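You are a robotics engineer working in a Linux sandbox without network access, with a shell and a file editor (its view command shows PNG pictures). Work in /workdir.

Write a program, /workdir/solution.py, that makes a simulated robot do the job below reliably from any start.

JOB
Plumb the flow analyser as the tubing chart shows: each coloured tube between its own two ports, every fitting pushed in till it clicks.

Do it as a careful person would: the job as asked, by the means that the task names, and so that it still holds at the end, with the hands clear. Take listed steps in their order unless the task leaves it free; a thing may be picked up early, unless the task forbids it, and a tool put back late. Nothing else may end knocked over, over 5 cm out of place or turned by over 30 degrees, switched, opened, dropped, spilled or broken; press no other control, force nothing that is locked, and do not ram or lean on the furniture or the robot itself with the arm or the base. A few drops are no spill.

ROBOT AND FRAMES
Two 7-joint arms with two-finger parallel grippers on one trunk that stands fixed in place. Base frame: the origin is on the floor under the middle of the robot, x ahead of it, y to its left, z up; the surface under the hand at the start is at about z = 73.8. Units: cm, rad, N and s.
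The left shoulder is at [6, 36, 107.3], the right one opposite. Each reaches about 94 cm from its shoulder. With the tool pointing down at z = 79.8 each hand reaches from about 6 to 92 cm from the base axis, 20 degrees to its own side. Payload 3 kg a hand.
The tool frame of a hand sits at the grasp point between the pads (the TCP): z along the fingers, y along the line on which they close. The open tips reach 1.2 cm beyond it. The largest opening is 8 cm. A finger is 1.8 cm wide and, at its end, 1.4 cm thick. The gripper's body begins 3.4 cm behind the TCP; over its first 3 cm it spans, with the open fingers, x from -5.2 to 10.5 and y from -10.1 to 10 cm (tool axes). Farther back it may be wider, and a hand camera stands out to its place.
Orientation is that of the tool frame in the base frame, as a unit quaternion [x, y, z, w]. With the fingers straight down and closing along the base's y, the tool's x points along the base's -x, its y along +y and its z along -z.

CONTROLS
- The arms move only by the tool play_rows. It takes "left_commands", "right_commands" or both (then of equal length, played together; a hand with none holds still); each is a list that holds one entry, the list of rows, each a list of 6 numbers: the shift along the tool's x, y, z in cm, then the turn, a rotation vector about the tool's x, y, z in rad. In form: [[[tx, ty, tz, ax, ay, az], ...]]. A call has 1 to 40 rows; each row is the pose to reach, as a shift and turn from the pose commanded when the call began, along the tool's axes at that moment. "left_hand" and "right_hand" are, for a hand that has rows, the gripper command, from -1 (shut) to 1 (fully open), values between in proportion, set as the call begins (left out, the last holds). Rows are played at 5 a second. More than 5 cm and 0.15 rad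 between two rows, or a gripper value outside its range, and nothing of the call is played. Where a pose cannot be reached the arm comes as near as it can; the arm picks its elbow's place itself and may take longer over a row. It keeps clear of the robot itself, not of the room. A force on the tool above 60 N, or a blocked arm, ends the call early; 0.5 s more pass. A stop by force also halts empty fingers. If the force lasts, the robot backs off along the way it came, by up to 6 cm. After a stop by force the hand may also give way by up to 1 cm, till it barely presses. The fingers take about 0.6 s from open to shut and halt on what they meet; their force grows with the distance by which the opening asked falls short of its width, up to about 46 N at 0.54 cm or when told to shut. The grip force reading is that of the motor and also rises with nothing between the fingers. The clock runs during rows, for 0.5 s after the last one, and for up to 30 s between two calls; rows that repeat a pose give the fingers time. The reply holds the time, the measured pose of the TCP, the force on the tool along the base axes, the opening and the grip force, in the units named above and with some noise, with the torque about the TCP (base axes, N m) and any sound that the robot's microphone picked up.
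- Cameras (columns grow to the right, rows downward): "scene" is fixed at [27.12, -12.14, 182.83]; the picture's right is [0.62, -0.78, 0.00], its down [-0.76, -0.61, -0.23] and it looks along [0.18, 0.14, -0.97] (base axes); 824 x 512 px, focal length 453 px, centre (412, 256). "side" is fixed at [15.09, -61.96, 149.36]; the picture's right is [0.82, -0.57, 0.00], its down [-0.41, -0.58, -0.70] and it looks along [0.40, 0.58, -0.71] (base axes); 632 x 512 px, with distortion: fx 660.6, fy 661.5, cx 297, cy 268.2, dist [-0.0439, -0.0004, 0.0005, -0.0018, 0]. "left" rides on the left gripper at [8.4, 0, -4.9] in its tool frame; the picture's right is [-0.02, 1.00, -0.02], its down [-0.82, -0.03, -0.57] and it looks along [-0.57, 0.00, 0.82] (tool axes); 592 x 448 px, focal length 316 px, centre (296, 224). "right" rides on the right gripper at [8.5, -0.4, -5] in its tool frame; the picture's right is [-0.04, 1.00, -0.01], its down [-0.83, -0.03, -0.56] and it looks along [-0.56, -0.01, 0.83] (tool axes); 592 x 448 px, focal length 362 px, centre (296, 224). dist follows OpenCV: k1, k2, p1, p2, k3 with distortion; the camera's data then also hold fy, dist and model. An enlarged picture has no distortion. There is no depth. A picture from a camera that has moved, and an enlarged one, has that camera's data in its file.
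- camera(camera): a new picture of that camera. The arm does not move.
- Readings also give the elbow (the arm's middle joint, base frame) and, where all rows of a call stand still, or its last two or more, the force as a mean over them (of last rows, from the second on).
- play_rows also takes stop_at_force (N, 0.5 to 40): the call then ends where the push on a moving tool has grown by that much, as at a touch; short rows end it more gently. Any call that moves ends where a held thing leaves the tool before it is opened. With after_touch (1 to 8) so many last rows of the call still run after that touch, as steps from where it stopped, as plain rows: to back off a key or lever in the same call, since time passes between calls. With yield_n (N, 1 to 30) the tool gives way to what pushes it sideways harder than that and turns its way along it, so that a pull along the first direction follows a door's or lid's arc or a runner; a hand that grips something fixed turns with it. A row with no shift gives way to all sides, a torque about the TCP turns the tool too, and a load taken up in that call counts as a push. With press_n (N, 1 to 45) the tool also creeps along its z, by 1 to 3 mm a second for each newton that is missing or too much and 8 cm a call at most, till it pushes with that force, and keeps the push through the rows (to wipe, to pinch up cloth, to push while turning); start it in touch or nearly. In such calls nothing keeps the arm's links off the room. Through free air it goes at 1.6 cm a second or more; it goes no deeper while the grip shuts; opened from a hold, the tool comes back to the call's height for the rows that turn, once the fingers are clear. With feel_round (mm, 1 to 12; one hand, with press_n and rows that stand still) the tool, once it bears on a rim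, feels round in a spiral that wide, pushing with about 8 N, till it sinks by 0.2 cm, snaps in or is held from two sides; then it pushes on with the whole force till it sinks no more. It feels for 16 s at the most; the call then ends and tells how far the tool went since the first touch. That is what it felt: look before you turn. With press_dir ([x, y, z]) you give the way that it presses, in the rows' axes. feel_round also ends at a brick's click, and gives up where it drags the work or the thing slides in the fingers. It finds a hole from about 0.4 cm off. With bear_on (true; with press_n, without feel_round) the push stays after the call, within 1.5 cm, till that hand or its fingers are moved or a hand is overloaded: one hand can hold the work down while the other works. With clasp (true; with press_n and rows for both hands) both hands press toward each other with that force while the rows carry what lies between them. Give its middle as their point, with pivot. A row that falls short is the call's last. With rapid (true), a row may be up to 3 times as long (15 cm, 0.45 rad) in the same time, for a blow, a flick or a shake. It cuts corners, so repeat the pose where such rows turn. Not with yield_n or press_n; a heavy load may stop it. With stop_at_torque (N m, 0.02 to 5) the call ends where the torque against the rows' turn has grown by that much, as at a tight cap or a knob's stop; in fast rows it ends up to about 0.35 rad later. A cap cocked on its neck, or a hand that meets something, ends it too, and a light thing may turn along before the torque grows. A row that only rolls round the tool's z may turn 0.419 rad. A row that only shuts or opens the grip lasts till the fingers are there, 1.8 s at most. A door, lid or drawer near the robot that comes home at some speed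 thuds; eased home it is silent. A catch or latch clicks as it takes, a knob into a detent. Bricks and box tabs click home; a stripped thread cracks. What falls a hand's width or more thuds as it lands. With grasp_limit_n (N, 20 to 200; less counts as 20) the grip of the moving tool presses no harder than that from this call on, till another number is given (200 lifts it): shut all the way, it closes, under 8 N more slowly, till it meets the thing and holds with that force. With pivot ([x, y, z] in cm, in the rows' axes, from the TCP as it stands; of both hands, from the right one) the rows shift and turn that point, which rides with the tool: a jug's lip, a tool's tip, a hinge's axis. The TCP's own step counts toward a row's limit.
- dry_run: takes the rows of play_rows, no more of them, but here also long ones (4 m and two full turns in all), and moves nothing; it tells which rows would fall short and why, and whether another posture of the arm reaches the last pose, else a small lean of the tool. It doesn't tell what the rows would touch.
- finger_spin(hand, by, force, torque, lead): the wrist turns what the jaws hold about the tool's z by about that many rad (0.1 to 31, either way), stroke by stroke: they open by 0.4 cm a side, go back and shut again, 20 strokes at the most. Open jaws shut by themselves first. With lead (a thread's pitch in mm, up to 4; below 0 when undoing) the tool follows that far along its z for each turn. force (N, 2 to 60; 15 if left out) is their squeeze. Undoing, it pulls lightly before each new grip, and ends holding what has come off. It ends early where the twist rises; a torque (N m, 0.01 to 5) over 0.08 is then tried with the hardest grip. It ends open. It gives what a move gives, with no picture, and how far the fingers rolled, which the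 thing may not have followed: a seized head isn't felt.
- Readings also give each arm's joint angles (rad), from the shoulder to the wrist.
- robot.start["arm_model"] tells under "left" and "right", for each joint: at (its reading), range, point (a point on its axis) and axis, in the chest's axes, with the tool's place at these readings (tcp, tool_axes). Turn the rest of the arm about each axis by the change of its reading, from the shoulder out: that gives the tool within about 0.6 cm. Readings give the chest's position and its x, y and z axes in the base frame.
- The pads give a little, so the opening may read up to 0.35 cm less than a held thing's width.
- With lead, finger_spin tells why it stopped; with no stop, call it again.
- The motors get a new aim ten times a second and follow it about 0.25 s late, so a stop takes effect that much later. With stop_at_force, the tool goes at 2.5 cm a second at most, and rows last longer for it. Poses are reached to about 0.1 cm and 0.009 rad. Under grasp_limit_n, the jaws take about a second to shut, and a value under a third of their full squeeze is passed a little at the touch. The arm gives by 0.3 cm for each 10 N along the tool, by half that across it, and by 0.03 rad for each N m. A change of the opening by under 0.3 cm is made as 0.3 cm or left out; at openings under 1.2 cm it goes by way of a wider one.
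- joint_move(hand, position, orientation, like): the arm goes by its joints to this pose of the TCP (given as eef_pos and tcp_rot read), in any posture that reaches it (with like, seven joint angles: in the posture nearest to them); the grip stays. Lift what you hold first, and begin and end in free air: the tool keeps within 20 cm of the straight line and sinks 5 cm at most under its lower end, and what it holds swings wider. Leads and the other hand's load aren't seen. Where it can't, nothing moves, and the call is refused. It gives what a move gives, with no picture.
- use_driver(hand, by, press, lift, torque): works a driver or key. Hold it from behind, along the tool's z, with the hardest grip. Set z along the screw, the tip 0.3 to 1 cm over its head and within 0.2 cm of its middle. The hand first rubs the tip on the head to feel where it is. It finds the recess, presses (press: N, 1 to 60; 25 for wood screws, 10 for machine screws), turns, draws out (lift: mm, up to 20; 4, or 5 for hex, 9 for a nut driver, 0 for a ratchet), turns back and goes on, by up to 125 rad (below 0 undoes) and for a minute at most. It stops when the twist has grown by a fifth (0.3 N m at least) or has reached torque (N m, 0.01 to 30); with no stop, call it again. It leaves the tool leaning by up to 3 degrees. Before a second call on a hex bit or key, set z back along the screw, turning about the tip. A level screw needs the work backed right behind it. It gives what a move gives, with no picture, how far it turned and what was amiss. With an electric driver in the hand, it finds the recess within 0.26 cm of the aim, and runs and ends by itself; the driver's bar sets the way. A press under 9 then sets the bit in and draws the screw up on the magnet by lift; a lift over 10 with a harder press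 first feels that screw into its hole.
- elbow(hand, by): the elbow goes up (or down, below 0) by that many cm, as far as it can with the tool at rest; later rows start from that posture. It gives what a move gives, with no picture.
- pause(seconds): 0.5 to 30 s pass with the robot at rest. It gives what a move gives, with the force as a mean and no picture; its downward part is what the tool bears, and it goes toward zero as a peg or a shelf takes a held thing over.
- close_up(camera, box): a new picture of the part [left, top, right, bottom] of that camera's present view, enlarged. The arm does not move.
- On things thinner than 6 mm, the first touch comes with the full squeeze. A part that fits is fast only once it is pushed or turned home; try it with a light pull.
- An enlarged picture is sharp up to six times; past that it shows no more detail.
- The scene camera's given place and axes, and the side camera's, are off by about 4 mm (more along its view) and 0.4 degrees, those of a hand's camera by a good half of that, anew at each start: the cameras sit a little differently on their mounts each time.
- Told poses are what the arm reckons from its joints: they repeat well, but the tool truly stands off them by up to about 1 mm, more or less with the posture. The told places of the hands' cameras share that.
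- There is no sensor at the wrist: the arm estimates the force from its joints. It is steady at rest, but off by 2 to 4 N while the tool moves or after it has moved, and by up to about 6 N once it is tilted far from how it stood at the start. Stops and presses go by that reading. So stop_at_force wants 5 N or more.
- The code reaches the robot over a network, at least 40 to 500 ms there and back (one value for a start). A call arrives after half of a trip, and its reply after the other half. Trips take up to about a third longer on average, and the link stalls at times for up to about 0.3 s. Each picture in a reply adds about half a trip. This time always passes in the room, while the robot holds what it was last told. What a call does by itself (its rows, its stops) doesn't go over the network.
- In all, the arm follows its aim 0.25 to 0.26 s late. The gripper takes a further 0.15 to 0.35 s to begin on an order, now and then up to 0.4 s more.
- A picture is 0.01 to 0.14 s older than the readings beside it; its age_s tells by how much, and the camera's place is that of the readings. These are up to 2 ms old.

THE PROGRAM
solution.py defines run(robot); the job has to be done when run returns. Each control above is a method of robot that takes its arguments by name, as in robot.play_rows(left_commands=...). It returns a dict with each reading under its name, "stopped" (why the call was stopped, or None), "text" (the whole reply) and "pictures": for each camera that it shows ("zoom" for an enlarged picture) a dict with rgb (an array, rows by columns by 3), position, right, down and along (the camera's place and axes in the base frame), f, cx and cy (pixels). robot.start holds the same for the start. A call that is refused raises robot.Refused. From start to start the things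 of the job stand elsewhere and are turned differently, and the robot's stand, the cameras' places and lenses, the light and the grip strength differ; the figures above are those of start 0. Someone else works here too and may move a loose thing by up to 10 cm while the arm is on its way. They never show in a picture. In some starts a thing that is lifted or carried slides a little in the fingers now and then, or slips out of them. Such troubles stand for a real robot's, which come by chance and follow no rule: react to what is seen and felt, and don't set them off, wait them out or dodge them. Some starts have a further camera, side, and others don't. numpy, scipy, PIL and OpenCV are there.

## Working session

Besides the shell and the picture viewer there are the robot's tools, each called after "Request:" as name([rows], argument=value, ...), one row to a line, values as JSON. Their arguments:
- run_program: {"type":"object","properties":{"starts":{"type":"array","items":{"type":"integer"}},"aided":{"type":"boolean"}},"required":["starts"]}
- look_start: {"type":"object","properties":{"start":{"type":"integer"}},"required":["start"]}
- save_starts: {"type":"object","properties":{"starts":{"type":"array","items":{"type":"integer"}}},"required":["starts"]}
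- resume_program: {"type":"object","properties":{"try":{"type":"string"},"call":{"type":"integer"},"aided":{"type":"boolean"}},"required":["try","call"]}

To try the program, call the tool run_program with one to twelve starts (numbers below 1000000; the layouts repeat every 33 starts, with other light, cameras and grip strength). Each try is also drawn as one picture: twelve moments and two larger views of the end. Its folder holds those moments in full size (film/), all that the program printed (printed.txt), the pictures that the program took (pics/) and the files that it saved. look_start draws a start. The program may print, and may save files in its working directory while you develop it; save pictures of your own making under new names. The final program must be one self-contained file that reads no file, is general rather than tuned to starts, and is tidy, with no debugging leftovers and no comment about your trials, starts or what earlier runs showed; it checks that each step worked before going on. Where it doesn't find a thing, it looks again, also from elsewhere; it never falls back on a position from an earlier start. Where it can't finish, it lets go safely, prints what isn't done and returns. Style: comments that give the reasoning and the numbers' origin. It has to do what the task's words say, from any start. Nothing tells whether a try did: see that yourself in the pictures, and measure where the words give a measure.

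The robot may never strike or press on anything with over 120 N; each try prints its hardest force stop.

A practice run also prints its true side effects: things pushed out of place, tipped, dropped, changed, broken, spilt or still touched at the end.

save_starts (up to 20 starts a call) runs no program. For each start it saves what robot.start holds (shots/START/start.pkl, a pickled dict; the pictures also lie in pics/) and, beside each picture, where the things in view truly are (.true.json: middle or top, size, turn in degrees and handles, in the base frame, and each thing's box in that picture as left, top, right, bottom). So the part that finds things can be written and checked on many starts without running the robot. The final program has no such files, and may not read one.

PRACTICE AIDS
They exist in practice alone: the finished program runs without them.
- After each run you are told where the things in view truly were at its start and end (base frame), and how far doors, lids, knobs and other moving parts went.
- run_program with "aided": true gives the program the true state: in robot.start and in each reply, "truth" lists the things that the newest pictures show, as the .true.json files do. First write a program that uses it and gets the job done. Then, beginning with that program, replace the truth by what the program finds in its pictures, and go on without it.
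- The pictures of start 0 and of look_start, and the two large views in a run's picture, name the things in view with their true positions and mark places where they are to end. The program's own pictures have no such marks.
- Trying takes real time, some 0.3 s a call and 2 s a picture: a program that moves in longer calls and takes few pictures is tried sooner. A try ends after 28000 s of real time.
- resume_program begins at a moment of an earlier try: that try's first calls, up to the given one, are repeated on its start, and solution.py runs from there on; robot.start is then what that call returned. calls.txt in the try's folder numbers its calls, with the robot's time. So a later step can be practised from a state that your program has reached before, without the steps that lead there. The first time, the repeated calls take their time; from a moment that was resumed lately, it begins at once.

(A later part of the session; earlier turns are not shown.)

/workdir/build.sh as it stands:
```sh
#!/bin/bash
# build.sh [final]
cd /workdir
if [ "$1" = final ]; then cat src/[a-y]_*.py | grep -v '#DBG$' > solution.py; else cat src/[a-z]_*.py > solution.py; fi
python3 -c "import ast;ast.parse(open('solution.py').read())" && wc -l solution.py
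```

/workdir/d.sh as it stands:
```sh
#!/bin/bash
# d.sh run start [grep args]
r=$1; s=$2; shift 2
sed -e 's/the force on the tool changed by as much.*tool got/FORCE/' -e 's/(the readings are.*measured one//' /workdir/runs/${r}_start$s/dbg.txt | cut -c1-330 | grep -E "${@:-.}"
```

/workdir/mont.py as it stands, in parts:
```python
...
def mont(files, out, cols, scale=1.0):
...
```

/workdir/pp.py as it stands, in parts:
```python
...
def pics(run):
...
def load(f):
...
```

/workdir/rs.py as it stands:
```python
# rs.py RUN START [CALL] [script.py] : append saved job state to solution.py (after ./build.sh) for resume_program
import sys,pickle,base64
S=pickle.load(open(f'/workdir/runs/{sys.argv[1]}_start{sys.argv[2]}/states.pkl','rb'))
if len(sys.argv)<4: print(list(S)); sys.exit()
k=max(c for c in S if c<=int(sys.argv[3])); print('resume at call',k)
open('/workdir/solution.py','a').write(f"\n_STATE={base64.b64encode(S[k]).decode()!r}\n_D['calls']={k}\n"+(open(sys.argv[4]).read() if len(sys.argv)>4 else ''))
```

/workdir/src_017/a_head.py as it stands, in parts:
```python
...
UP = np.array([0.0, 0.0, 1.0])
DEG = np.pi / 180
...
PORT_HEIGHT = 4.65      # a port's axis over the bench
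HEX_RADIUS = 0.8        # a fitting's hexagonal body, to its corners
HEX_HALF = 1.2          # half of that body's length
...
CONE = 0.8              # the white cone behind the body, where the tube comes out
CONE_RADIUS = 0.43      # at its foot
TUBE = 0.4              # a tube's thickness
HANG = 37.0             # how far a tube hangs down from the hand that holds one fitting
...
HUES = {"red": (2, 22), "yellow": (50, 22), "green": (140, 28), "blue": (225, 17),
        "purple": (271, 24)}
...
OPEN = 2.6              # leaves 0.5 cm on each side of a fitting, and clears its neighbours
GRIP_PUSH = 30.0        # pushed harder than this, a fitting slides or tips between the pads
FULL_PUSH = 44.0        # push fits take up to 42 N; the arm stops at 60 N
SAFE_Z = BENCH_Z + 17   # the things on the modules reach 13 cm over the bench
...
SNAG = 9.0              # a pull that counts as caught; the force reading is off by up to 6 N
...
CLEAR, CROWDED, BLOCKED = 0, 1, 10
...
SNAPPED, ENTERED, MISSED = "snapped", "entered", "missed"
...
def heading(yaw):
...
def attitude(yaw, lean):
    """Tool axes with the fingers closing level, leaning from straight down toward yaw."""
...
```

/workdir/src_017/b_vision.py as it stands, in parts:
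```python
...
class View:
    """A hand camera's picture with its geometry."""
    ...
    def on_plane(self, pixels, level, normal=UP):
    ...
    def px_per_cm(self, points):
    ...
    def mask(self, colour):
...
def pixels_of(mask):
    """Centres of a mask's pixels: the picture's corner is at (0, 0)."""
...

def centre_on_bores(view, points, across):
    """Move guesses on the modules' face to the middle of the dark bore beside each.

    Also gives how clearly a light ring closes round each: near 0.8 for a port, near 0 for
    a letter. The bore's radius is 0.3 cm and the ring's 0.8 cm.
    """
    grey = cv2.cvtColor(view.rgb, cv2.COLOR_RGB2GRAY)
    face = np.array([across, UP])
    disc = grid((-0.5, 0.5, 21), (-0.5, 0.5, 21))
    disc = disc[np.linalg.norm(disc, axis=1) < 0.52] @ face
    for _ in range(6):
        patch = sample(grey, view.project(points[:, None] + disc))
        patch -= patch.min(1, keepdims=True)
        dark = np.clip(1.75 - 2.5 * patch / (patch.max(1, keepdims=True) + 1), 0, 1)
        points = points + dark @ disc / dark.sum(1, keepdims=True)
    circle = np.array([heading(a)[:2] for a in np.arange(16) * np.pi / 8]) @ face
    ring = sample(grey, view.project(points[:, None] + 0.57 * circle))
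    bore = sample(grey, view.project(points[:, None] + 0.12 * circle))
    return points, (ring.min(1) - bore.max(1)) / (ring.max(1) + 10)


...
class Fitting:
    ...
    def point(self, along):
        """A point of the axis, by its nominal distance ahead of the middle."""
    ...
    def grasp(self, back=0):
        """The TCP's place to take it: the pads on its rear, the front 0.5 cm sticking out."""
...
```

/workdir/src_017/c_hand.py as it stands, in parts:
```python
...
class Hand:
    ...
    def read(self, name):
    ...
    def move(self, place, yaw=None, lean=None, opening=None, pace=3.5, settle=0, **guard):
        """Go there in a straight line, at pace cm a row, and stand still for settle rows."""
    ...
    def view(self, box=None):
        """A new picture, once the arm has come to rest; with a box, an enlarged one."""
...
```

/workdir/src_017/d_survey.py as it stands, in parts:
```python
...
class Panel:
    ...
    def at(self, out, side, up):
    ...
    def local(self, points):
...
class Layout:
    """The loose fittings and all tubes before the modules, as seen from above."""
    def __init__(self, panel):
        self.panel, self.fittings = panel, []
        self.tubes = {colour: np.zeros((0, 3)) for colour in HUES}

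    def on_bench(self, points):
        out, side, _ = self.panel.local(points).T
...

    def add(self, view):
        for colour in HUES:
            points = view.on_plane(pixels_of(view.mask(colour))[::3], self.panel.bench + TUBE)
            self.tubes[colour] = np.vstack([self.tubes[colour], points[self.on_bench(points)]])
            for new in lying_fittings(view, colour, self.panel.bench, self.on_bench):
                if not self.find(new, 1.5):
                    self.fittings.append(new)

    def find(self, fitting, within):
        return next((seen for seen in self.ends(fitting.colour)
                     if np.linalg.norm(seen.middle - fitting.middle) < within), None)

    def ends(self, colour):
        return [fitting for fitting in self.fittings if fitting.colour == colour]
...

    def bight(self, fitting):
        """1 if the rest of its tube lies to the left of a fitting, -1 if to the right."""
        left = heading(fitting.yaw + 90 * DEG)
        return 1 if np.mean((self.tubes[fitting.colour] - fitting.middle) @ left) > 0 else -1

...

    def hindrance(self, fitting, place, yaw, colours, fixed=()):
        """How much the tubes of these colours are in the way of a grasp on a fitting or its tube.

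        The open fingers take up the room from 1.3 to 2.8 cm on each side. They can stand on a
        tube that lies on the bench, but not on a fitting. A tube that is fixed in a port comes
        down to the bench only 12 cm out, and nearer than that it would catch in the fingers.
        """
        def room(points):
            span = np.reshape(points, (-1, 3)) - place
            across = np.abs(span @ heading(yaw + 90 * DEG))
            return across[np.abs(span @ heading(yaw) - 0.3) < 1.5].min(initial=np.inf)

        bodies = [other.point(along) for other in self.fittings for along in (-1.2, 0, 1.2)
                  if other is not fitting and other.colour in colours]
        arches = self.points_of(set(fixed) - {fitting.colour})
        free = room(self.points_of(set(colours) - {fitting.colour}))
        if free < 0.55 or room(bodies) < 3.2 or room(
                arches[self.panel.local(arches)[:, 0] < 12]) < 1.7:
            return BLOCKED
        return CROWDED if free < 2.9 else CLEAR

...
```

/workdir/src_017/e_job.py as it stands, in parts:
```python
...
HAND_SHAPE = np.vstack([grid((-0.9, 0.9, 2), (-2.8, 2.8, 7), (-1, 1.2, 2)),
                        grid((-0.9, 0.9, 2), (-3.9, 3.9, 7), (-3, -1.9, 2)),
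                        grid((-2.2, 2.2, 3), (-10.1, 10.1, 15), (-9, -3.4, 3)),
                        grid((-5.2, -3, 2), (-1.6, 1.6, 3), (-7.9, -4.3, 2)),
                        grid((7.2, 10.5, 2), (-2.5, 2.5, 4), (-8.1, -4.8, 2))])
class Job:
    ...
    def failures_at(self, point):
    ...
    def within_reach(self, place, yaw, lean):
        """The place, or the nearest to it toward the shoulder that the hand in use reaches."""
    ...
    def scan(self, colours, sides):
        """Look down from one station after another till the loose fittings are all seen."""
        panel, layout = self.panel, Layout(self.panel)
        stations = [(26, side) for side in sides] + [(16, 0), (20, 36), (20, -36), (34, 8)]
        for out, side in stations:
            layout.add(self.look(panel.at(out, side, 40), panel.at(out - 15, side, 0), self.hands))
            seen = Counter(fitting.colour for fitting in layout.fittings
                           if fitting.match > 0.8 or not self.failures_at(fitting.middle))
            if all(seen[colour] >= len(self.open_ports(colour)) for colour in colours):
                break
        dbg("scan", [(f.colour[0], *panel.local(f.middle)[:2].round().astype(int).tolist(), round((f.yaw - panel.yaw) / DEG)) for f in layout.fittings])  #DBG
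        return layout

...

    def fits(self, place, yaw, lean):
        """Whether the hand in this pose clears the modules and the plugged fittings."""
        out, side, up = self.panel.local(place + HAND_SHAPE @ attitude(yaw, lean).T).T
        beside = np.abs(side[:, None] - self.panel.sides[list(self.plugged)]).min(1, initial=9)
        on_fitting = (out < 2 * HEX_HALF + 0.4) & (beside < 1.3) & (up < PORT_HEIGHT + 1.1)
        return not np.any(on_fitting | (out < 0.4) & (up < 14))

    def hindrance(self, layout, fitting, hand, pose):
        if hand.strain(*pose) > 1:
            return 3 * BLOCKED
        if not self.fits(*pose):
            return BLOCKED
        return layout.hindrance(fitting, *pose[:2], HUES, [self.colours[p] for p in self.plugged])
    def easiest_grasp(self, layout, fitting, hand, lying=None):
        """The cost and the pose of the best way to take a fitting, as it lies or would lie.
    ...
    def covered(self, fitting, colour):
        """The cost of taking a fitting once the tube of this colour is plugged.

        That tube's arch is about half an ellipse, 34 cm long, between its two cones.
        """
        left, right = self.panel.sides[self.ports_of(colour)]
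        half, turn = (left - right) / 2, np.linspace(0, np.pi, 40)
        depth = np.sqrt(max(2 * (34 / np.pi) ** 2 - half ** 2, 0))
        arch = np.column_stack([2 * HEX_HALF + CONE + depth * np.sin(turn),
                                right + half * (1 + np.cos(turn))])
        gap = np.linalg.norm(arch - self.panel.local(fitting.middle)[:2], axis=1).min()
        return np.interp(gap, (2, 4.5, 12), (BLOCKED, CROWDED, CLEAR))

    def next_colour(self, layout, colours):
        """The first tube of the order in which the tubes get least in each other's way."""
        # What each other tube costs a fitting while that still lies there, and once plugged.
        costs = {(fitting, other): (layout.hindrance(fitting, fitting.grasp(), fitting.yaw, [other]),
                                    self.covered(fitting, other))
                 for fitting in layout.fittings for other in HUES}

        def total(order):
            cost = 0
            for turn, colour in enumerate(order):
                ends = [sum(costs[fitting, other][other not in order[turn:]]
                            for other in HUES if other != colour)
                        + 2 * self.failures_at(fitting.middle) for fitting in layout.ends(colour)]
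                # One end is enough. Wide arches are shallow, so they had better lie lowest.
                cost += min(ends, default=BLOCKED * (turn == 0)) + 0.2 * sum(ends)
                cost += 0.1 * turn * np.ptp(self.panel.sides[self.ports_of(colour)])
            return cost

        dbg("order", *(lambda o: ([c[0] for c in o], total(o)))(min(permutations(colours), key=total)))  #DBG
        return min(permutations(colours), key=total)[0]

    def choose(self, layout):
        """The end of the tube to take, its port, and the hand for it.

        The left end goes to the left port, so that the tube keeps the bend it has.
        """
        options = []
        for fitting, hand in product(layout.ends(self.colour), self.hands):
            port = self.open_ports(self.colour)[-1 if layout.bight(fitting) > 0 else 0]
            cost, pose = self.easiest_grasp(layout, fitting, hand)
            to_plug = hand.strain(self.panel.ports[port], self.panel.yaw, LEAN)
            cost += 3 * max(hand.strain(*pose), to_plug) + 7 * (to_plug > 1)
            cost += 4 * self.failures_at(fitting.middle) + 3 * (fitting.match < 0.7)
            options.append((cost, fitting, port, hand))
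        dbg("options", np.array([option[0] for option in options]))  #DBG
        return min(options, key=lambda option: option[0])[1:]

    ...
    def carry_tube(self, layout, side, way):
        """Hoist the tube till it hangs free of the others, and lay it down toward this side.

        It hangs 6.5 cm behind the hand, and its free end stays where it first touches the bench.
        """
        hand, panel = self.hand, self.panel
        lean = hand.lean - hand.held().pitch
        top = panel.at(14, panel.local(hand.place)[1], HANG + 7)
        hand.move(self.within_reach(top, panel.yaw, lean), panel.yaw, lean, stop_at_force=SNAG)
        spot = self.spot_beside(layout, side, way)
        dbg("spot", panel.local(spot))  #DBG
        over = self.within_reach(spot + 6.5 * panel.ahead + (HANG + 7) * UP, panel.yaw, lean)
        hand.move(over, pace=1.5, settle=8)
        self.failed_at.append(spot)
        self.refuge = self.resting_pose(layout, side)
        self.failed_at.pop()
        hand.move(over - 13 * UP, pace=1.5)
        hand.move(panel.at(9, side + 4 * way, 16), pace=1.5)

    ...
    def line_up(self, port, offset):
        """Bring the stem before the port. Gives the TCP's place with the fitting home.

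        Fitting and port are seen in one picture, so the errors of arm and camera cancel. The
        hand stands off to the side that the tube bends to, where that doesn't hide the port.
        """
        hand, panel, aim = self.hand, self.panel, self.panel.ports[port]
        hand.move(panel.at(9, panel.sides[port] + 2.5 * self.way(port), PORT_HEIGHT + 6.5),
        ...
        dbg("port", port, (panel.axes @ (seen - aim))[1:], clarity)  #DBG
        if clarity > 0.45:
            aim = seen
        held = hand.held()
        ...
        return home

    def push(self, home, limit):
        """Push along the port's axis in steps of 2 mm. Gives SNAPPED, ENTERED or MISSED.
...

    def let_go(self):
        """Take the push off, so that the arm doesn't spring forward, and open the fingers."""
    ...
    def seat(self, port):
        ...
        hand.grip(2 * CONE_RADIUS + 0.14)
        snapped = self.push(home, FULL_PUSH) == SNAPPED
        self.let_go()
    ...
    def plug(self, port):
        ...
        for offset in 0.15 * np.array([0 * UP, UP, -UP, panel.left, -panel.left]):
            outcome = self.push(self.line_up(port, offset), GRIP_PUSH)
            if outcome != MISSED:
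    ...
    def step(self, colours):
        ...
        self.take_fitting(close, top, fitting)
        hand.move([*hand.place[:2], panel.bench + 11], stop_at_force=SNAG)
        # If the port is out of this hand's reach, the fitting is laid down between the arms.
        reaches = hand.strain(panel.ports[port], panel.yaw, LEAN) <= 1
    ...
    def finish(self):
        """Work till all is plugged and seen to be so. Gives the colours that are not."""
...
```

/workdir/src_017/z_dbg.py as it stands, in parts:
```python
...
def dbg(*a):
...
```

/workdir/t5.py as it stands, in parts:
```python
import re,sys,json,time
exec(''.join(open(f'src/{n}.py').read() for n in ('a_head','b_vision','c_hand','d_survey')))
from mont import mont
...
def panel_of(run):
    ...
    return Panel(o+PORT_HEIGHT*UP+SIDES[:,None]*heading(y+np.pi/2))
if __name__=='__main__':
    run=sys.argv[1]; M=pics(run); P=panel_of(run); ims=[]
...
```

```bash
cd /workdir && sed -n '/^#43[0-9] /,/^#520 /p' runs/017_start44/dbg.txt | cut -c1-420 | head -14; sed -n '/^#57[0-9] /,/^#620 /p' runs/017_start44/dbg.txt | cut -c1-420 | head -5; echo; ./d.sh 017 37 '^#2[0-3][0-9] ' | tail -7;  echo; ./d.sh 017 45 '^#(8[5-9]|9[0-9]|1[0-2][0-9]) ' | head -9; ./d.sh 017 45 '^#(18[0-9]|19[0-9]|2[0-4][0-9]) '|head -20; echo; ./d.sh 017 46 '^#(18[0-9]|19[0-9]|2[0-4][0-9]|39[0-9]|4[0-4][0-9]) '
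```

```text
#430 spot [17.00 -0.82 0.00]
#437 held m0.89 s0.972 p3 r60 vs guess [-0.12 -0.02 0.02] y-0.3 err [-0.10 0.03 -0.09] y-0 truep1
#437 port 7 [-0.02 -0.02] 0.58
#461 push ENTERED -0.92:5 -0.83:8 -0.78:11 -0.76:16 -0.59:18 -0.56:24 -0.53:29 -0.48:32 -0.48:31 -0.48:32 -0.48:32 -0.47:34 -0.47:32 -0.47:32 -0.47:30 -0.47:31 -0.47:32 -0.46:34 -0.46:30 | [0.46 -0.04 0.16] [30.15 -3.25 4.70]
#487 push ENTERED -0.56:1 -0.53:4 -0.50:9 -0.48:13 -0.41:19 -0.38:23 -0.38:29 -0.25:31 -0.24:37 -0.20:43 -0.15:47 -0.15:45 -0.14:43 -0.10:49 -0.10:46 -0.10:48 -0.10:50 -0.10:49 -0.10:49 | [0.10 -0.25 0.06] [48.60 -11.58 2.60]
#495 held m0.30 s0.973 p12 r56 vs guess [-0.00 -0.00 0.18] y-0.2 err [0.57 -0.11 0.58] y3 truep13
#495 TROUBLE green the fitting isnt seen to sit well in the fingers
#499 MOVE right stopped in row 7 (right hand): the force on the tool changed by as much as was asked; the commanded pose now lies on the rows line,as far along as the tool got [] [60.78 -13.70 75.72] [60.75 -13.73 74.84] [-0.30 1.00 -2.50] 1.22
#509 scan [(g,16,-1,16),(g,13,-14,4)]
#509 order [g] 0.88
#509 options [2.83 2.69 10.08 2.51]
#509 == green 7 right t 878.70
#516 two m0.85 s0.980 p-5 r0 err [-0.06 -0.02 -0.08] y-0 truep-5
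#520 grasp 1.44 short 0.01 cost 0.00 lean 15.34 askew 0.00 [-1.50 1.30 -0.30] 66.10 [0.49 0.67 -0.12 2.17 -0.18 0.05 0.51]
#571 grasp 1.47 short 0.01 cost 0.00 lean 21.38 askew 0.00 [-0.90 -0.80 -1.40] 66.30 [0.40 0.75 0.15 2.09 -0.17 -0.05 -0.13]
#575 held m0.87 s0.971 p0 r0 vs guess [-0.09 -0.03 0.02] y-0.3 err [0.01 -0.01 -0.13] y-0 truep-1
#575 port 6 [-0.05 -0.05] 0.79
#599 push ENTERED -0.80:6 -0.76:8 -0.68:10 -0.56:17 -0.55:20 -0.45:23 -0.38:27 -0.38:30 -0.37:28 -0.37:36 -0.37:36 -0.37:35 -0.36:34 -0.36:35 -0.36:35 -0.35:34 -0.35:36 -0.35:35 -0.34:34 | [0.34 -0.03 0.09] [33.96 -2.52 1.90]
#617 push True -0.72:3 -0.49:4 -0.34:5 -0.32:11 -0.31:16 -0.27:20 -0.25:24 -0.24:28 -0.23:34 -0.23:36 | [-0.11 0.04 -0.03] [40.85 2.36 2.20] 1.01

#204 spot [21.00 -5.06 0.00]
#211 held m0.89 s1.009 p4 r0 vs guess [-0.05 0.04 0.08] y-0.2 err [0.03 0.01 -0.02] y-0 truep0
#211 port 7 [0.01 -0.03] 0.83
#219 push MISSED -0.88:5 -0.87:12 -0.86:17
#223 held m0.88 s1.010 p1 r59 vs guess [-0.03 -0.02 0.01] y-0.1 err [-0.08 -0.07 -0.06] y-0 truep0
#223 port 7 [-0.00 -0.02] 0.84
#235 push True -0.84:4 -0.77:8 -0.64:11 -0.60:14 -0.52:19 | [0.10 0.05 -0.04] [18.19 -0.55 -0.60] 1.47

#88 two m0.80 s1.054 p1 r1 err [0.06 -0.20 -0.10] y-0 truep-1
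#92 grasp 1.48 short 0.04 cost 1.00 lean 21.08 askew 0.00 [1.60 -0.90 1.30] 27.40 [-0.05 0.89 0.65 1.99 -1.26 0.25 0.45]
#96 held m0.93 s1.054 p-2 r60 vs guess [0.01 0.06 0.04] y0.0 err [-0.00 -0.04 -0.08] y1 truep-2
#96 port 5 [0.01 0.00] 0.81
#105 push MISSED -0.91:4 -0.90:8 -0.88:14 -0.89:17
#109 held m0.94 s1.053 p7 r18 vs guess [0.02 -0.06 -0.20] y-0.8 err [0.03 -0.09 -0.05] y-2 truep6
#109 port 5 [0.01 0.01] 0.77
#126 push True -0.72:7 -0.67:10 -0.61:13 -0.55:16 -0.54:22 -0.40:24 -0.39:27 -0.39:30 -0.18:31 | [-0.01 -0.02 -0.00] [34.36 4.44 1.70] 1.38
#184 two m0.82 s1.070 p-0 r1 err [0.06 -0.18 -0.16] y-0 truep0
#188 grasp 1.46 short -0.02 cost 1.00 lean 19.94 askew 0.00 [1.20 -1.00 0.10] 28.10 [-0.18 0.79 0.62 2.17 -1.01 0.16 -0.01]
#190 MOVE left stopped in row 8 (left hand): the held thing left the tool; the commanded pose is now the measured one [heard: thud] [57.97 -3.22 85.90] [59.60 -4.88 85.96] [1.10 -0.80 -0.70] 0.00
#190 TROUBLE red the left arm stopped short
#195 scan [(r,6,13,-27),(b,8,-17,-2),(p,4,-13,4),(p,4,-4,2)]
#195 options [4.34 4.01]
#195 == red 4 right t 420.40
#203 two m0.87 s1.065 p-5 r1 err [0.06 -0.09 -0.01] y-1 truep-4
#207 grasp 1.46 short 0.04 cost 2.29 lean 15.37 askew 16.00 [-0.60 0.00 2.20] 27.70 [0.58 0.77 -0.02 1.82 -0.49 0.43 1.31]
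#211 held m0.88 s1.061 p1 r2 vs guess [0.37 -0.09 0.02] y0.3 err [0.05 0.00 -0.13] y1 truep1
#211 port 4 [0.04 -0.02] 0.85
#227 push True -1.03:3 -0.77:5 -0.68:8 -0.61:10 -0.52:13 -0.46:18 -0.42:21 -0.31:25 -0.30:31 -0.30:30 | [-0.10 -0.01 -0.02] [29.57 2.67 -3.50] 1.56
#238 scan [(p,4,-13,5),(p,4,-4,5),(g,21,-32,-37),(g,16,-26,-35),(b,8,-17,-6),(b,9,-25,-6)]
#238 order [b,p,g] 6.09
#238 options [4.64 2.86 33.31 2.46]
#238 == blue 3 right t 509.60
#245 two m0.83 s1.059 p1 r59 err [0.09 -0.10 -0.14] y0 truep0
#249 grasp 1.47 short 0.08 cost 0.00 lean 20.81 askew 0.00 [-1.70 -1.00 0.90] 27.90 [0.20 0.55 -0.28 2.52 -0.34 -0.29 0.49]

#189 scan [(y,4,32,-11),(y,2,41,-12),(b,17,-4,2),(g,17,-16,25),(g,13,-24,23),(b,19,-9,21)]
#189 order [y,b,g] 8.33
#189 options [12.43 33.52 12.11 40.84]
#189 == yellow 2 left t 362.90
#193 blocked 10.00 0
#193 unwind left [2.06 -0.69 -2.08 1.83 -0.64 1.19 0.33]
#195 unwound [-0.06 -0.29 -0.17 2.37 -0.06 1.06 -0.19] None
#202 scan [(y,4,32,-10),(y,2,41,-12),(b,17,-4,2),(g,17,-16,24),(g,13,-24,25),(b,19,-9,20)]
#202 order [y,b,g] 10.74
#202 options [12.43 33.51 16.11 44.84]
#202 == yellow 5 left t 387.60
#210 two m0.85 s1.076 p-1 r59 err [-0.04 -0.06 -0.09] y0 truep0
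#212 MOVE left stopped in row 1 (left hand): FORCE [] [62.38 38.13 78.66] [62.33 38.11 76.81] [-2.70 0.40 2.30] 2.62
#212 TROUBLE yellow the fingers came down on something
#220 scan [(y,4,32,-11),(y,2,41,-12),(b,17,-4,2),(g,17,-16,25),(g,13,-24,24),(b,19,-9,21)]
#220 order [y,b,g] 11.13
#220 options [16.43 37.52 16.11 44.84]
#220 == yellow 2 left t 423.40
#224 blocked 10.00 1
#224 shift 1.00 [6.29 41.42 1.25] -5.12 0.00 by [7.00 0.00 0.00] 4.10
#229 tube 0.28 [-0.03 0.01 -0.10]
#242 scan [(y,8,41,0),(y,4,32,-6),(b,17,-4,1),(g,17,-16,25),(g,13,-24,24),(b,19,-9,21)]
#242 order [y,b,g] 10.91
#242 options [6.11 44.68 16.43 37.50]
#242 == yellow 2 left t 475.00
#391 unwound [-0.07 -0.31 0.26 2.38 0.09 1.06 0.13] None
#395 scan [(g,17,-16,23),(g,13,-24,24)]
#395 order [g] 2.58
#395 options [2.56 2.63 2.88 2.47]
#395 == green 7 right t 780.30
#402 two m0.83 s1.054 p1 r60 err [0.06 0.02 0.00] y0 truep0
#406 grasp 1.46 short 0.02 cost 0.00 lean 20.85 askew 0.00 [0.10 -0.50 1.00] 40.60 [0.08 0.67 0.36 2.25 0.94 -0.18 -1.16]
#408 MOVE right stopped in row 3 (right hand): FORCE [] [58.60 -19.10 90.80] [58.42 -19.15 117.43] [5.20 1.10 -4.50] 1.54
#408 TROUBLE green the right arm stopped short
#421 scan [(g,17,-16,35),(g,13,-24,25)]
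#421 order [g] 2.94
#421 options [2.69 2.63 7.89 7.47]
#421 == green 6 right t 841.60
#428 two m0.85 s1.059 p1 r0 err [0.11 0.04 -0.02] y0 truep0
#432 grasp 1.45 short 0.03 cost 0.00 lean 21.01 askew 0.00 [0.50 0.70 0.80] 41.70 [0.21 0.65 0.33 2.33 0.58 -0.21 -0.83]
#434 spot [21.00 -17.03 0.00]
#440 held m0.93 s1.059 p2 r60 vs guess [0.00 -0.03 0.04] y0.1 err [0.03 0.05 0.03] y-0 truep-1
#440 port 6 [-0.08 -0.03] -0.30
```

```bash
cd /workdir && sed -n '/^#520 /,/^#570 /p' runs/017_start44/dbg.txt | cut -c1-300 | grep -E 'held|push'|head -2; cat > st.py <<'E'
import re,sys,glob,numpy as np
np.set_printoptions(precision=2,suppress=True,linewidth=200)
R=[]
for d in sorted(sum((glob.glob(f'runs/{r}_start*') for r in sys.argv[1:]),[])):
    L=open(d+'/dbg.txt').read().split('\n'); rows=[]; cl=[]; two=None; fin=[]; ins=[]
    for l,nx in zip(L,L[1:]):
        w=l.replace('[',' ').replace(']',' ').split()
        if w[1]=='==': col,h=w[2],w[4]
        if w[1]=='two': two=(float(w[4][1:])-float(w[-1][5:]),float(w[2][1:]),float(w[3][1:]))
        if w[1]=='held' and ' port ' in nx:
            rows.append((col[0],h[0],float(w[4][1:])-float(w[-1][5:]),float(w[2][1:]),*map(float,w[13:16]),*two,float(w[-1][5:]))); cl.append(float(nx.split()[-1]))
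        if w[1]=='push' and w[2]=='True': fin.append(float(w[-4]))
        if w[1]=='inspect': ins.append([float(x) for x in w[3:5]])
        if w[1]=='grasp': gf=w[14]
    A=np.array([r[2:] for r in rows]); R+=rows; ins=np.array(ins)
    print(d[-2:],'perr',A[:,0].mean().round(1),A[:,0].std().round(1),'m',A[:,1].min(),'two perr',A[:,5].mean().round(1),A[:,5].std().round(1),'m',A[:,6].min(),'sc',A[:,7].mean().round(2),A[:,7].std().round(3),'clar',np.sort(cl)[:3],'F',int(min(fin)),int(max(fin)),'grip',gf,'insp',len(ins),ins[:,0].min(),ins[:,1].min(),ins[:,1].max())
for c in 'rbygp':
    A=np.array([r[2:] for r in R if r[0]==c]); print(c,A.mean(0),A.std(0))
E
python3 st.py 017
```

```text
#528 held m0.88 s0.979 p1 r0 vs guess [0.06 -0.01 -0.06] y-0.4 err [-0.02 0.00 -0.12] y-0 truep0
#554 push True -0.76:5 -0.73:7 -0.63:9 -0.60:14 -0.57:19 -0.44:20 -0.41:25 -0.35:30 -0.31:34 -0.30:32 -0.30:33 -0.30:32 -0.30:34 -0.30:34 -0.29:31 -0.29:31 -0.29:32 -0.30:33 -0.29:34 | [-0.08 -0.08 0.01] [25.35 -2.86 -2.20] 1.41
35 perr 0.9 1.0 m 0.88 two perr 0.4 0.7 m 0.83 sc 1.04 0.006 clar [-0.03  0.32  0.61] F 29 41 grip 66.30 insp 10 0.82 -0.03 0.07
37 perr 0.8 1.1 m 0.88 two perr 0.0 0.6 m 0.8 sc 1.01 0.004 clar [0.7  0.72 0.77] F 14 26 grip 56.30 insp 10 0.82 0.04 0.1
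38 perr 1.2 0.7 m 0.89 two perr 1.4 1.6 m 0.72 sc 1.04 0.011 clar [0.68 0.78 0.81] F 9 16 grip 22.20 insp 10 0.85 -0.07 0.16
39 perr 0.7 0.6 m 0.9 two perr 1.3 1.1 m 0.77 sc 1.0 0.004 clar [0.81 0.82 0.83] F 10 20 grip 20.50 insp 10 0.82 -0.01 0.05
40 perr 1.2 1.0 m 0.86 two perr 0.7 1.0 m 0.82 sc 1.05 0.008 clar [0.68 0.69 0.75] F 28 40 grip 55.80 insp 10 0.83 -0.02 0.07
41 perr 0.7 1.1 m 0.88 two perr 0.9 1.1 m 0.83 sc 1.03 0.005 clar [0.78 0.79 0.82] F 17 33 grip 61.20 insp 10 0.83 -0.05 0.01
42 perr 0.5 0.9 m 0.86 two perr 0.7 0.6 m 0.83 sc 1.01 0.005 clar [0.26 0.75 0.76] F 23 35 grip 31.70 insp 10 0.83 0.02 0.09
43 perr 0.6 1.1 m 0.76 two perr 2.6 1.9 m 0.82 sc 0.98 0.007 clar [0.38 0.64 0.7 ] F 26 40 grip 64.00 insp 10 0.85 -0.01 0.05
44 perr 0.5 0.8 m 0.82 two perr 0.5 1.0 m 0.75 sc 0.98 0.008 clar [-0.33  0.45  0.58] F 25 40 grip 66.30 insp 10 0.83 0.02 0.1
45 perr 1.5 1.1 m 0.82 two perr 1.1 1.2 m 0.8 sc 1.06 0.006 clar [0.71 0.77 0.8 ] F 25 34 grip 28.30 insp 10 0.82 0.03 0.11
46 perr 1.8 1.0 m 0.88 two perr 0.1 0.5 m 0.78 sc 1.06 0.005 clar [-0.3   0.79  0.82] F 10 20 grip 41.20 insp 10 0.83 0.04 0.16
48 perr 1.4 0.7 m 0.89 two perr 0.9 1.7 m 0.82 sc 1.04 0.008 clar [0.36 0.64 0.64] F 24 37 grip 29.50 insp 10 0.82 0.02 0.13
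r [ 0.54  0.9   0.08 -0.   -0.07  0.5   0.84  1.03  0.08] [0.87 0.02 0.06 0.06 0.08 1.15 0.02 0.03 1.35]
b [ 0.71  0.91  0.11 -0.01 -0.08  1.    0.84  1.03 -0.42] [0.93 0.01 0.08 0.08 0.07 1.55 0.03 0.03 1.89]
y [ 0.44  0.91  0.09  0.01 -0.07  0.8   0.84  1.03 -0.24] [0.8  0.02 0.08 0.06 0.08 1.47 0.02 0.03 1.8 ]
g [ 1.73  0.9   0.03  0.02 -0.02  0.96  0.83  1.02 -0.38] [1.06 0.04 0.08 0.05 0.09 1.19 0.02 0.03 1.3 ]
p [ 1.46  0.9   0.07  0.02 -0.03  1.12  0.83  1.03 -0.5 ] [0.71 0.03 0.07 0.04 0.09 1.17 0.03 0.03 1.5 ]
```

```bash
cd /workdir && ./d.sh 017 38 'scan|==|order|MOVE' | head -14 | cut -c1-220; python3 pp.py 3 0.7 017_38:114 120 160 017_46:398 414 424
```

```text
#38 scan [(r,15,17,26),(r,12,9,25),(y,19,23,-4),(y,18,31,-5),(p,11,0,13),(g,19,-36,-21),(g,16,-28,-21),(b,21,-16,-11),(b,19,-8,-9),(p,9,-8,12)]
#38 order [r,p,y,b,g] 16.59
#38 == red 0 left t 57.30
#77 scan [(r,18,14,-73),(y,19,23,-5),(y,18,31,-3),(b,19,-8,-8),(p,11,0,12),(p,9,-8,13)]
#77 == red 4 left t 142.40
#114 scan [(y,19,23,-5),(y,18,31,-5),(p,11,0,13),(g,19,-36,-21),(g,16,-28,-20),(b,21,-16,-11),(b,19,-8,-10),(p,9,-8,12)]
#114 order [p,y,b,g] 11.16
#114 == purple 8 right t 212.10
#127 MOVE right None [heard: thud] [54.49 -5.55 117.27] [54.49 -5.45 117.26] [-1.70 0.60 -0.60] 1.56
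#153 scan [(g,19,-36,-20),(g,16,-28,-21),(b,20,-16,-36),(b,15,-4,-21),(p,11,-35,-37)]
#153 == purple 9 right t 297.10
#194 scan [(y,19,23,-5),(y,18,31,-5),(b,14,-4,-19),(g,19,-36,-21),(b,20,-16,-36),(g,16,-28,-21)]
#194 order [y,b,g] 7.30
#194 == yellow 2 left t 373.00
```

View /workdir/my/a.png

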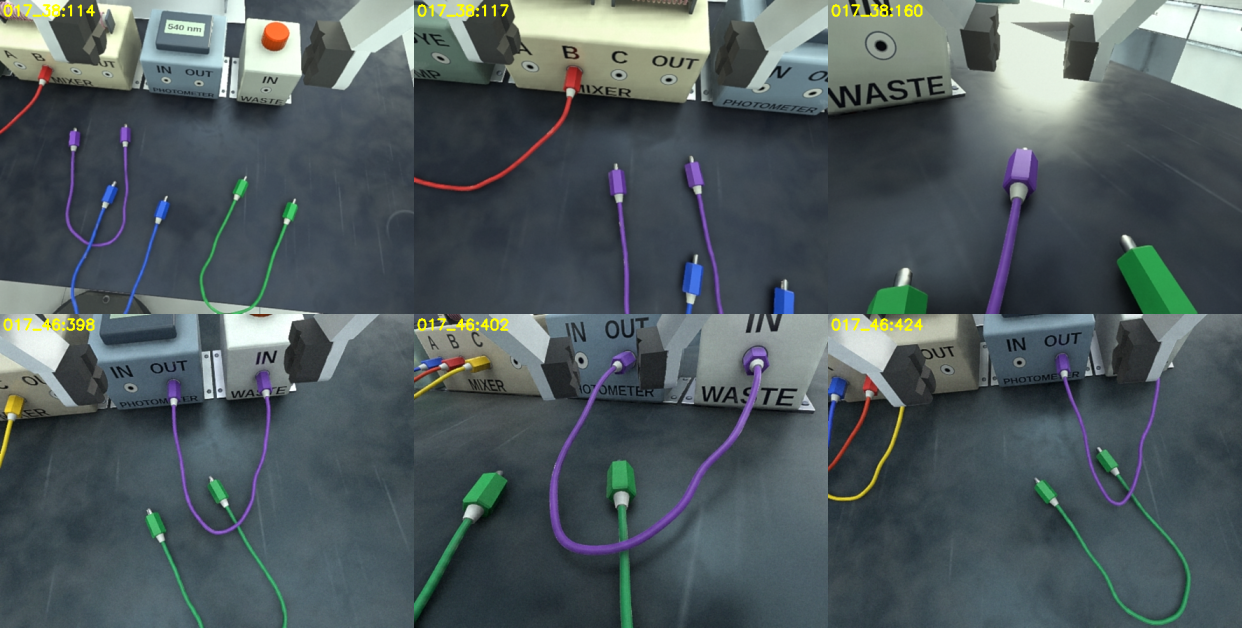

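```bash
cd /workdir && cat > ed.py <<'E'
A,B,C,D,J,Z=[f'/workdir/src/{n}.py' for n in ('a_head','b_vision','c_hand','d_survey','e_job','z_dbg')]
def sub(path, old, new, count=1):
    s=open(path).read(); assert s.count(old)>=1, (path, old[:70]); open(path,'w').write(s.replace(old,new,count))
def between(path, a, b, new):
    s=open(path).read(); i=s.index(a); j=s.index(b,i) if b else len(s); open(path,'w').write(s[:i]+new+s[j:])
E
cat > t7.py <<'E'
exec(open('t5.py').read().split("if __name__")[0])
import glob
ims=[]
for d in sorted(glob.glob('runs/017_*')):
    run='017_'+d.split('start')[1]; M=pics(run); P=panel_of(run)
    c=int(next(l for l in open(d+'/dbg.txt') if ' scan ' in l).split()[0][1:]); o=[]
    for k in sorted(x for x in M if x<=c)[-2:]:
        v=View(load(M[k]),np.zeros(6)); L=Layout(P)
        size=2*int(0.6*v.px_per_cm(v.on_plane(v.centre,P.bench)))+3
        disc=cv2.getStructuringElement(cv2.MORPH_ELLIPSE,(size,size))
        for lo in HUES:
            br=cv2.morphologyEx(v.mask(lo),cv2.MORPH_CLOSE,disc)
            for up in set(HUES)-{lo}:
                px=pixels_of(br&v.mask(up)); pts=v.on_plane(px,P.bench+TUBE); ok=L.on_bench(pts)
                if ok.sum():
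                    o.append(f"{up[0]}/{lo[0]}:{ok.sum()}"); q=px[ok][0].astype(int); im=np.pad(v.rgb[...,::-1],((30,30),(30,30),(0,0)))[q[1]:q[1]+60,q[0]:q[0]+60]
                    im=cv2.resize(im,None,fx=2.5,fy=2.5); cv2.putText(im,run[-2:]+o[-1],(2,14),0,.5,(255,255,255),1); ims.append(im)
        o.append('|')
    print(run,size,*o)
mont(ims[:40],'my/a.png',8,1)
E
python3 t7.py
```

```text
017_35 13 | p/r:2 |
017_37 13 r/p:10 | |
017_38 13 | b/p:10 |
017_39 11 y/r:14 g/b:9 | |
017_40 11 y/r:2 r/y:5 | b/g:1 |
017_41 13 | |
017_42 13 | b/p:12 |
017_43 13 r/y:2 | |
017_44 13 r/p:4 | r/p:6 |
017_45 13 | |
017_46 11 | |
017_48 11 | |
```

View /workdir/my/a.png

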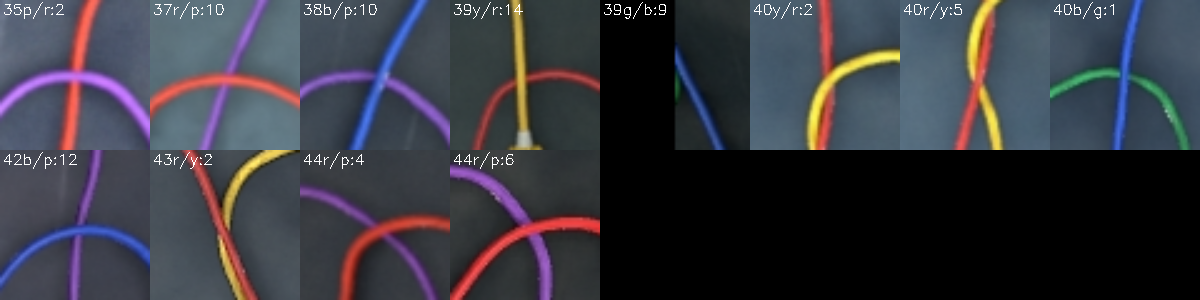

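```bash
cd /workdir && python3 - <<'E'
s=open('t7.py').read()
s=s.replace("size=2*int(0.6*v.px_per_cm(v.on_plane(v.centre,P.bench)))+3","size=2*int(0.8*v.px_per_cm(v.on_plane(v.centre,P.bench)))+3")
s=s.replace("br=cv2.morphologyEx(v.mask(lo),cv2.MORPH_CLOSE,disc)","br=np.max([cv2.morphologyEx(v.mask(lo),cv2.MORPH_CLOSE,np.uint8(k),borderValue=0) for k in (np.eye(size),np.eye(size)[::-1],np.ones((1,size)),np.ones((size,1)))],0)")
open('t7.py','w').write(s)
E
python3 t7.py;  python3 pp.py 2 0.8 017_45:37 017_41:37 >/dev/null; cp my/a.png my/b.png; python3 t7.py >/dev/null
```

```text
017_35 15 p/r:6 | p/r:11 r/p:2 |
017_37 15 r/p:10 | |
017_38 15 | b/p:11 |
017_39 15 y/r:12 | |
017_40 15 y/r:37 r/y:12 | b/g:8 |
017_41 15 | |
017_42 15 b/p:5 | p/b:11 b/p:12 |
017_43 15 r/y:31 | |
017_44 15 r/p:18 | r/p:9 |
017_45 15 | b/g:4 |
017_46 13 p/b:4 b/p:10 | p/b:3 |
017_48 13 | |
```

View /workdir/my/a.png

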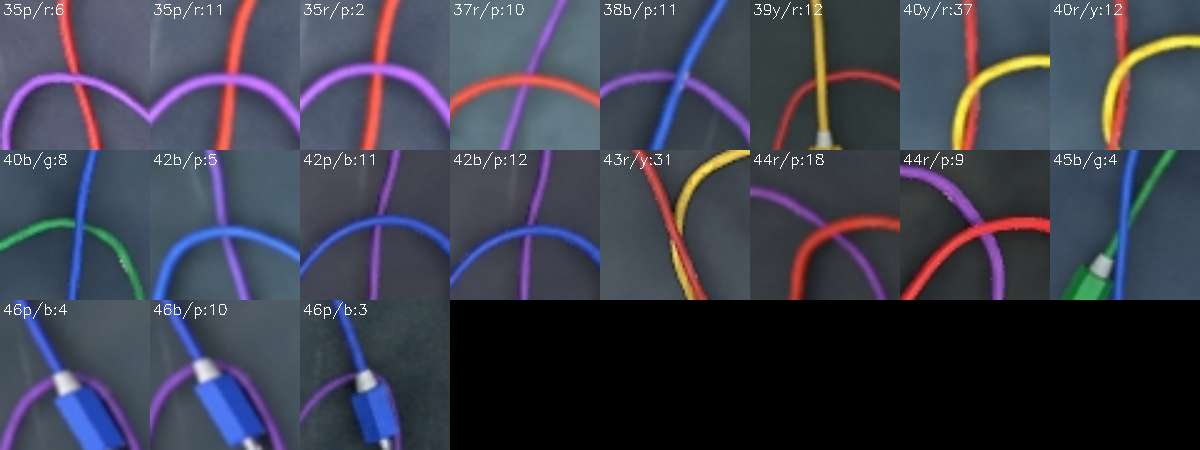

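```bash
cd /workdir && python3 - <<'E'
from ed import *
sub(B,"def centre_on_bores(",'''def gaps_in(mask, length):
    """Where a line in the mask breaks off and runs on, as under something that lies across it."""
    lines = (np.eye(length), np.eye(length)[::-1], np.ones((1, length)), np.ones((length, 1)))
    bridged = np.max([cv2.morphologyEx(mask, cv2.MORPH_CLOSE, np.uint8(line), borderValue=0)
                      for line in lines], axis=0)
    return bridged > cv2.dilate(mask, np.ones((3, 3)))


def centre_on_bores(''')
sub(D,"""        self.tubes = {colour: np.zeros((0, 3)) for colour in HUES}
""","""        self.tubes = {colour: np.zeros((0, 3)) for colour in HUES}
        self.crossings = {pair: [] for pair in permutations(HUES, 2)}   # by (upper, lower) tube
""")
between(D,"    def add(self, view):","            for new in lying",'''    def add(self, view):
        def points(mask):
            places = view.on_plane(pixels_of(mask), self.panel.bench + TUBE)
            return places[self.on_bench(places)]

        # A tube hides up to about 2 cm of one that it crosses aslant.
        length = 2 * int(view.px_per_cm(view.on_plane(view.centre, self.panel.bench))) + 1
        for colour in HUES:
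            self.tubes[colour] = np.vstack([self.tubes[colour], points(view.mask(colour))[::3]])
            gaps = gaps_in(view.mask(colour), length)
            for upper in set(HUES) - {colour}:
                self.crossings[upper, colour].extend(points(gaps & view.mask(upper)))
''')
sub(D,"    def bight(self",'''    def lies_on(self, upper, fitting):
        """How much another tube hinders hoisting by this fitting. Lying across its tube, that
        one is dragged along; just behind the fitting, it is even carried up."""
        over, under = self.crossings[upper, fitting.colour], self.crossings[fitting.colour, upper]
        if len(over) <= len(under) / 2:
            return CLEAR
        return np.interp(np.linalg.norm(over - fitting.middle, axis=1).min(), (6, 14), (7, 3))

    def bight(self''')

sub(A,"GRIP_PUSH = 30.0        # pushed harder than this, a fitting slides or tips between the pads\n","")
between(J,"    def fits(self","    def hindrance(",'''    def fits(self, place, yaw, lean):
        """Whether the hand can come down to this pose past the modules and plugged fittings."""
        panel = self.panel
        out, side, up = panel.local(place + HAND_SHAPE @ attitude(yaw, lean).T).T
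        on_module = (out < 0.4) & (np.abs(side) < panel.sides[0] + 7) & (up < 14)
        # A fitting is its body and then its cone, each with 0.3 cm to spare.
        radius = np.where(out < 2 * HEX_HALF + 0.4, HEX_RADIUS, CONE_RADIUS) + 0.3
        beside = np.abs(side[:, None] - panel.sides[list(self.plugged)]).min(1, initial=np.inf)
        return not np.any(on_module | (out < 2 * HEX_HALF + CONE + 0.5) & (beside < radius + 0.3)
                          & (up < PORT_HEIGHT + radius))

''')
sub(J,"""        gap = np.linalg.norm(arch - self.panel.local(fitting.middle)[:2], axis=1).min()
        return np.interp(gap, (2, 4.5, 12), (BLOCKED, CROWDED, CLEAR))
""","""        body, tail = cKDTree(arch).query(
            [self.panel.local(fitting.point(along))[:2] for along in (0, -5)])[0]
        return max(np.interp(body, (2, 4.5, 12), (BLOCKED, CROWDED, CLEAR)),
                   np.interp(tail, (2.5, 5), (BLOCKED / 2, CLEAR)))
""")
between(J,"        # What each other tube costs a fitting","                # One end is enough",'''        # What a fitting costs by itself, and by each other tube while that is loose, or plugged.
        alone = {fitting: min(self.easiest_grasp(Layout(self.panel), fitting, hand)[0]
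                              for hand in self.hands) + 2 * self.failures_at(fitting.middle)
                 for fitting in layout.fittings}
        costs = {(fitting, other): (layout.hindrance(fitting, fitting.grasp(), fitting.yaw, [other])
                                    + layout.lies_on(other, fitting), self.covered(fitting, other))
                 for fitting in layout.fittings for other in HUES if other != fitting.colour}

        def total(order):
            cost = 0
            for turn, colour in enumerate(order):
                ends = [alone[fitting] + sum(costs[fitting, other][other not in order[turn:]]
                                             for other in HUES if other != colour)
                        for fitting in layout.ends(colour)]
''')
sub(J,"""            options.append((cost, fitting, port, hand))
""","""            cost += sum(layout.lies_on(other, fitting) for other in set(HUES) - {self.colour})
            options.append((cost, fitting, port, hand))
""")
sub(J,"""        top = panel.at(14, panel.local(hand.place)[1], HANG + 7)
        hand.move(self.within_reach(top, panel.yaw, lean), panel.yaw, lean, stop_at_force=SNAG)
""","""        # With the fitting's nose up, whatever lies across its tube slides off.
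        top = panel.at(14, panel.local(hand.place)[1], HANG + 7)
        for place, *turn in ((hand.place + 7 * UP, hand.yaw, 60 * DEG), (top, panel.yaw, 50 * DEG)):
            hand.move(self.within_reach(place, *turn), *turn, stop_at_force=SNAG)
""")
sub(J,"        hand.move([*hand.place[:2], panel.bench + 11], stop_at_force=SNAG)\n","        hand.move([*hand.place[:2], panel.bench + 8], stop_at_force=SNAG)\n")
sub(J,"if clarity > 0.45:","if clarity > 0.6:")
between(J,"    def push(self, home, limit):","    def let_go(",'''    def push(self, home, gripped):
        """Push along the port's axis in steps of 2 mm. Gives SNAPPED, ENTERED or MISSED.

        The arm gives sideways under the load, and a cocked fitting jams: so each step steers
        back to the axis, and at the full push the hand wiggles once round. A gripped fitting
        tells by a side force that the bore isn't quite where it was seen; the hand yields to that.
        """
        hand, panel = self.hand, self.panel
        rest, touch, wiggles = hand.read("force"), None, 0
        hand.heard_snap = False
        log = []  #DBG
        # The jolt of a stiff fitting that goes home can stop the arm.
        with suppress(Trouble):
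            while not hand.heard_snap:
                force, off = hand.read("force") - rest, hand.read("eef_pos") - home
                push, depth = -force @ panel.ahead, off @ panel.ahead
                if push > 3 or depth > -.6: log.append(f"{depth:.2f}:{push:.0f}")  #DBG
                if gripped and touch is None and push > 4:
                    touch = (push, depth)
                # In the bore, 10 N more take the stem about 0.25 cm on; on the face it stands.
                if touch and push > touch[0] + 10 and depth < touch[1] + 0.07:
                    dbg("push MISSED", " ".join(log))  #DBG
                    return MISSED
                if depth > 0.3 or wiggles > 6:
                    dbg("push ENTERED", " ".join(log), "|", panel.axes @ off, panel.axes @ force)  #DBG
                    return ENTERED
                if touch:
                    off -= 0.025 * force
                if push > FULL_PUSH:
                    wiggles += 1
                    off -= 0.12 * heading(wiggles * 60 * DEG)[:2] @ panel.axes[1:]
                steer = 0.8 * (off - (off @ panel.ahead) * panel.ahead)
                hand.move(hand.place + 0.2 * (push <= FULL_PUSH) * panel.ahead - steer)
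            # The snap comes up to 2 mm before the stop; a hard push springs that far by itself.
            if push < FULL_PUSH / 2:
                hand.move(hand.place + 0.25 * panel.ahead)
        dbg("push", hand.heard_snap, " ".join(log), "|", panel.axes @ (hand.read("eef_pos") - home), panel.axes @ (hand.read("force") - rest), hand.read("opening"))  #DBG
        return SNAPPED if hand.heard_snap else ENTERED

''')
sub(J,"self.push(home, FULL_PUSH)","self.push(home, gripped=False)")
sub(J,"offset), GRIP_PUSH)","offset), gripped=True)")
sub(J,"Nothing" if False else "        dbg(\"scan\",","        dbg(\"cross\", [f\"{a[0]}/{b[0]}:{len(p)}\" for (a, b), p in layout.crossings.items() if p])  #DBG\n        dbg(\"scan\",")
E
./build.sh && python3 t6.py | grep -E 'order|options|Error' ; python3 rs.py 017 46; cat > x1.py <<'E'
def _script(job):
    Layout.lies_on = lambda *a: 0
    print(job.finish())
E
python3 rs.py 017 46 394 x1.py
```

```text
1388 solution.py
order [r,y,b,p,g] 17.44
options [2.31 10.01 3.19 2.85]
order [p,y,r,b,g] 26.55
options [10.61 2.65 10.96 2.64]
[30, 73, 106, 147, 181, 193, 213, 235, 279, 312, 353, 386, 413, 455, 490]
resume at call 386
```

```bash
cd /workdir && python3 - <<'E'
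from ed import *
sub(J,"        hand.move([*hand.place[:2], panel.bench + 8], stop_at_force=SNAG)\n","        hand.move(hand.place + (9.5 if begun else 5) * UP, stop_at_force=SNAG)\n")
sub(J,"(hand.place + 7 * UP, hand.yaw, 60 * DEG)","(hand.place + 8 * UP, hand.yaw, 60 * DEG)")
E
./build.sh; python3 rs.py 017 46 394 x1.py
```

```text
1388 solution.py
resume at call 386
```

Request:
resume_program(try="017_start46", call=386, aided=true)

```text
start 46: the program ran to its end; ended at 1150 s after 173 calls; force stops 0; side effects: none; picture: runs/018_start46/film.png
truly, at the start (base frame, cm): red analyser tube middle [45.5, 15.3, 73.6]; red tube fitting middle [54.2, 22.6, 74.1], turned -72.0 degrees; red tube fitting middle [56.8, 14.6, 74.1], turned -72.0 degrees; blue analyser tube middle [40.8, -6.1, 73.6]; blue tube fitting middle [48.0, 2.6, 74.1], turned -61.0 degrees; blue tube fitting middle [52.0, -4.7, 74.1], turned -61.0 degrees; yellow analyser tube middle [53.0, 43.3, 73.6]; yellow tube fitting middle [63.9, 46.4, 74.1], turned -96.0 degrees; yellow tube fitting middle [63.1, 38.1, 74.1], turned -96.0 degrees; green analyser tube middle [47.8, -20.4, 73.6]; green tube fitting middle [54.8, -11.5, 74.1], turned -60.0 degrees; green tube fitting middle [59.0, -18.8, 74.1], turned -60.0 degrees; purple analyser tube middle [53.8, 0.8, 73.6]; purple tube fitting middle [64.3, 4.2, 74.1], turned -90.0 degrees; purple tube fitting middle [64.4, -4.2, 74.1], turned -90.0 degrees
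truly, at the end (base frame, cm): red analyser tube middle [59.0, 23.6, 75.5]; red tube fitting middle [65.9, 36.6, 78.0], turned -84.0 degrees; red tube fitting middle [68.2, 12.2, 78.1], turned -85.0 degrees; blue analyser tube middle [57.4, 23.3, 75.6]; blue tube fitting middle [66.4, 31.4, 78.1], turned -84.0 degrees; blue tube fitting middle [67.8, 17.0, 78.1], turned -84.0 degrees; yellow analyser tube middle [58.6, 16.0, 75.6]; yellow tube fitting middle [66.9, 26.2, 78.1], turned -84.0 degrees; yellow tube fitting middle [68.7, 7.4, 78.1], turned -85.0 degrees; green analyser tube middle [59.6, -3.7, 75.8]; green tube fitting middle [69.2, 2.1, 78.1], turned -85.0 degrees; green tube fitting middle [70.1, -7.6, 78.1], turned -84.0 degrees; purple analyser tube middle [61.1, -19.1, 75.8]; purple tube fitting middle [70.7, -13.2, 78.1], turned -84.0 degrees; purple tube fitting middle [71.7, -24.3, 78.1], turned -84.0 degrees; tubing chart middle [91.8, 5.3, 89.0], turned -82.0 degrees
green tube: the right arm stopped short
green tube: the right arm stopped short
[]
```

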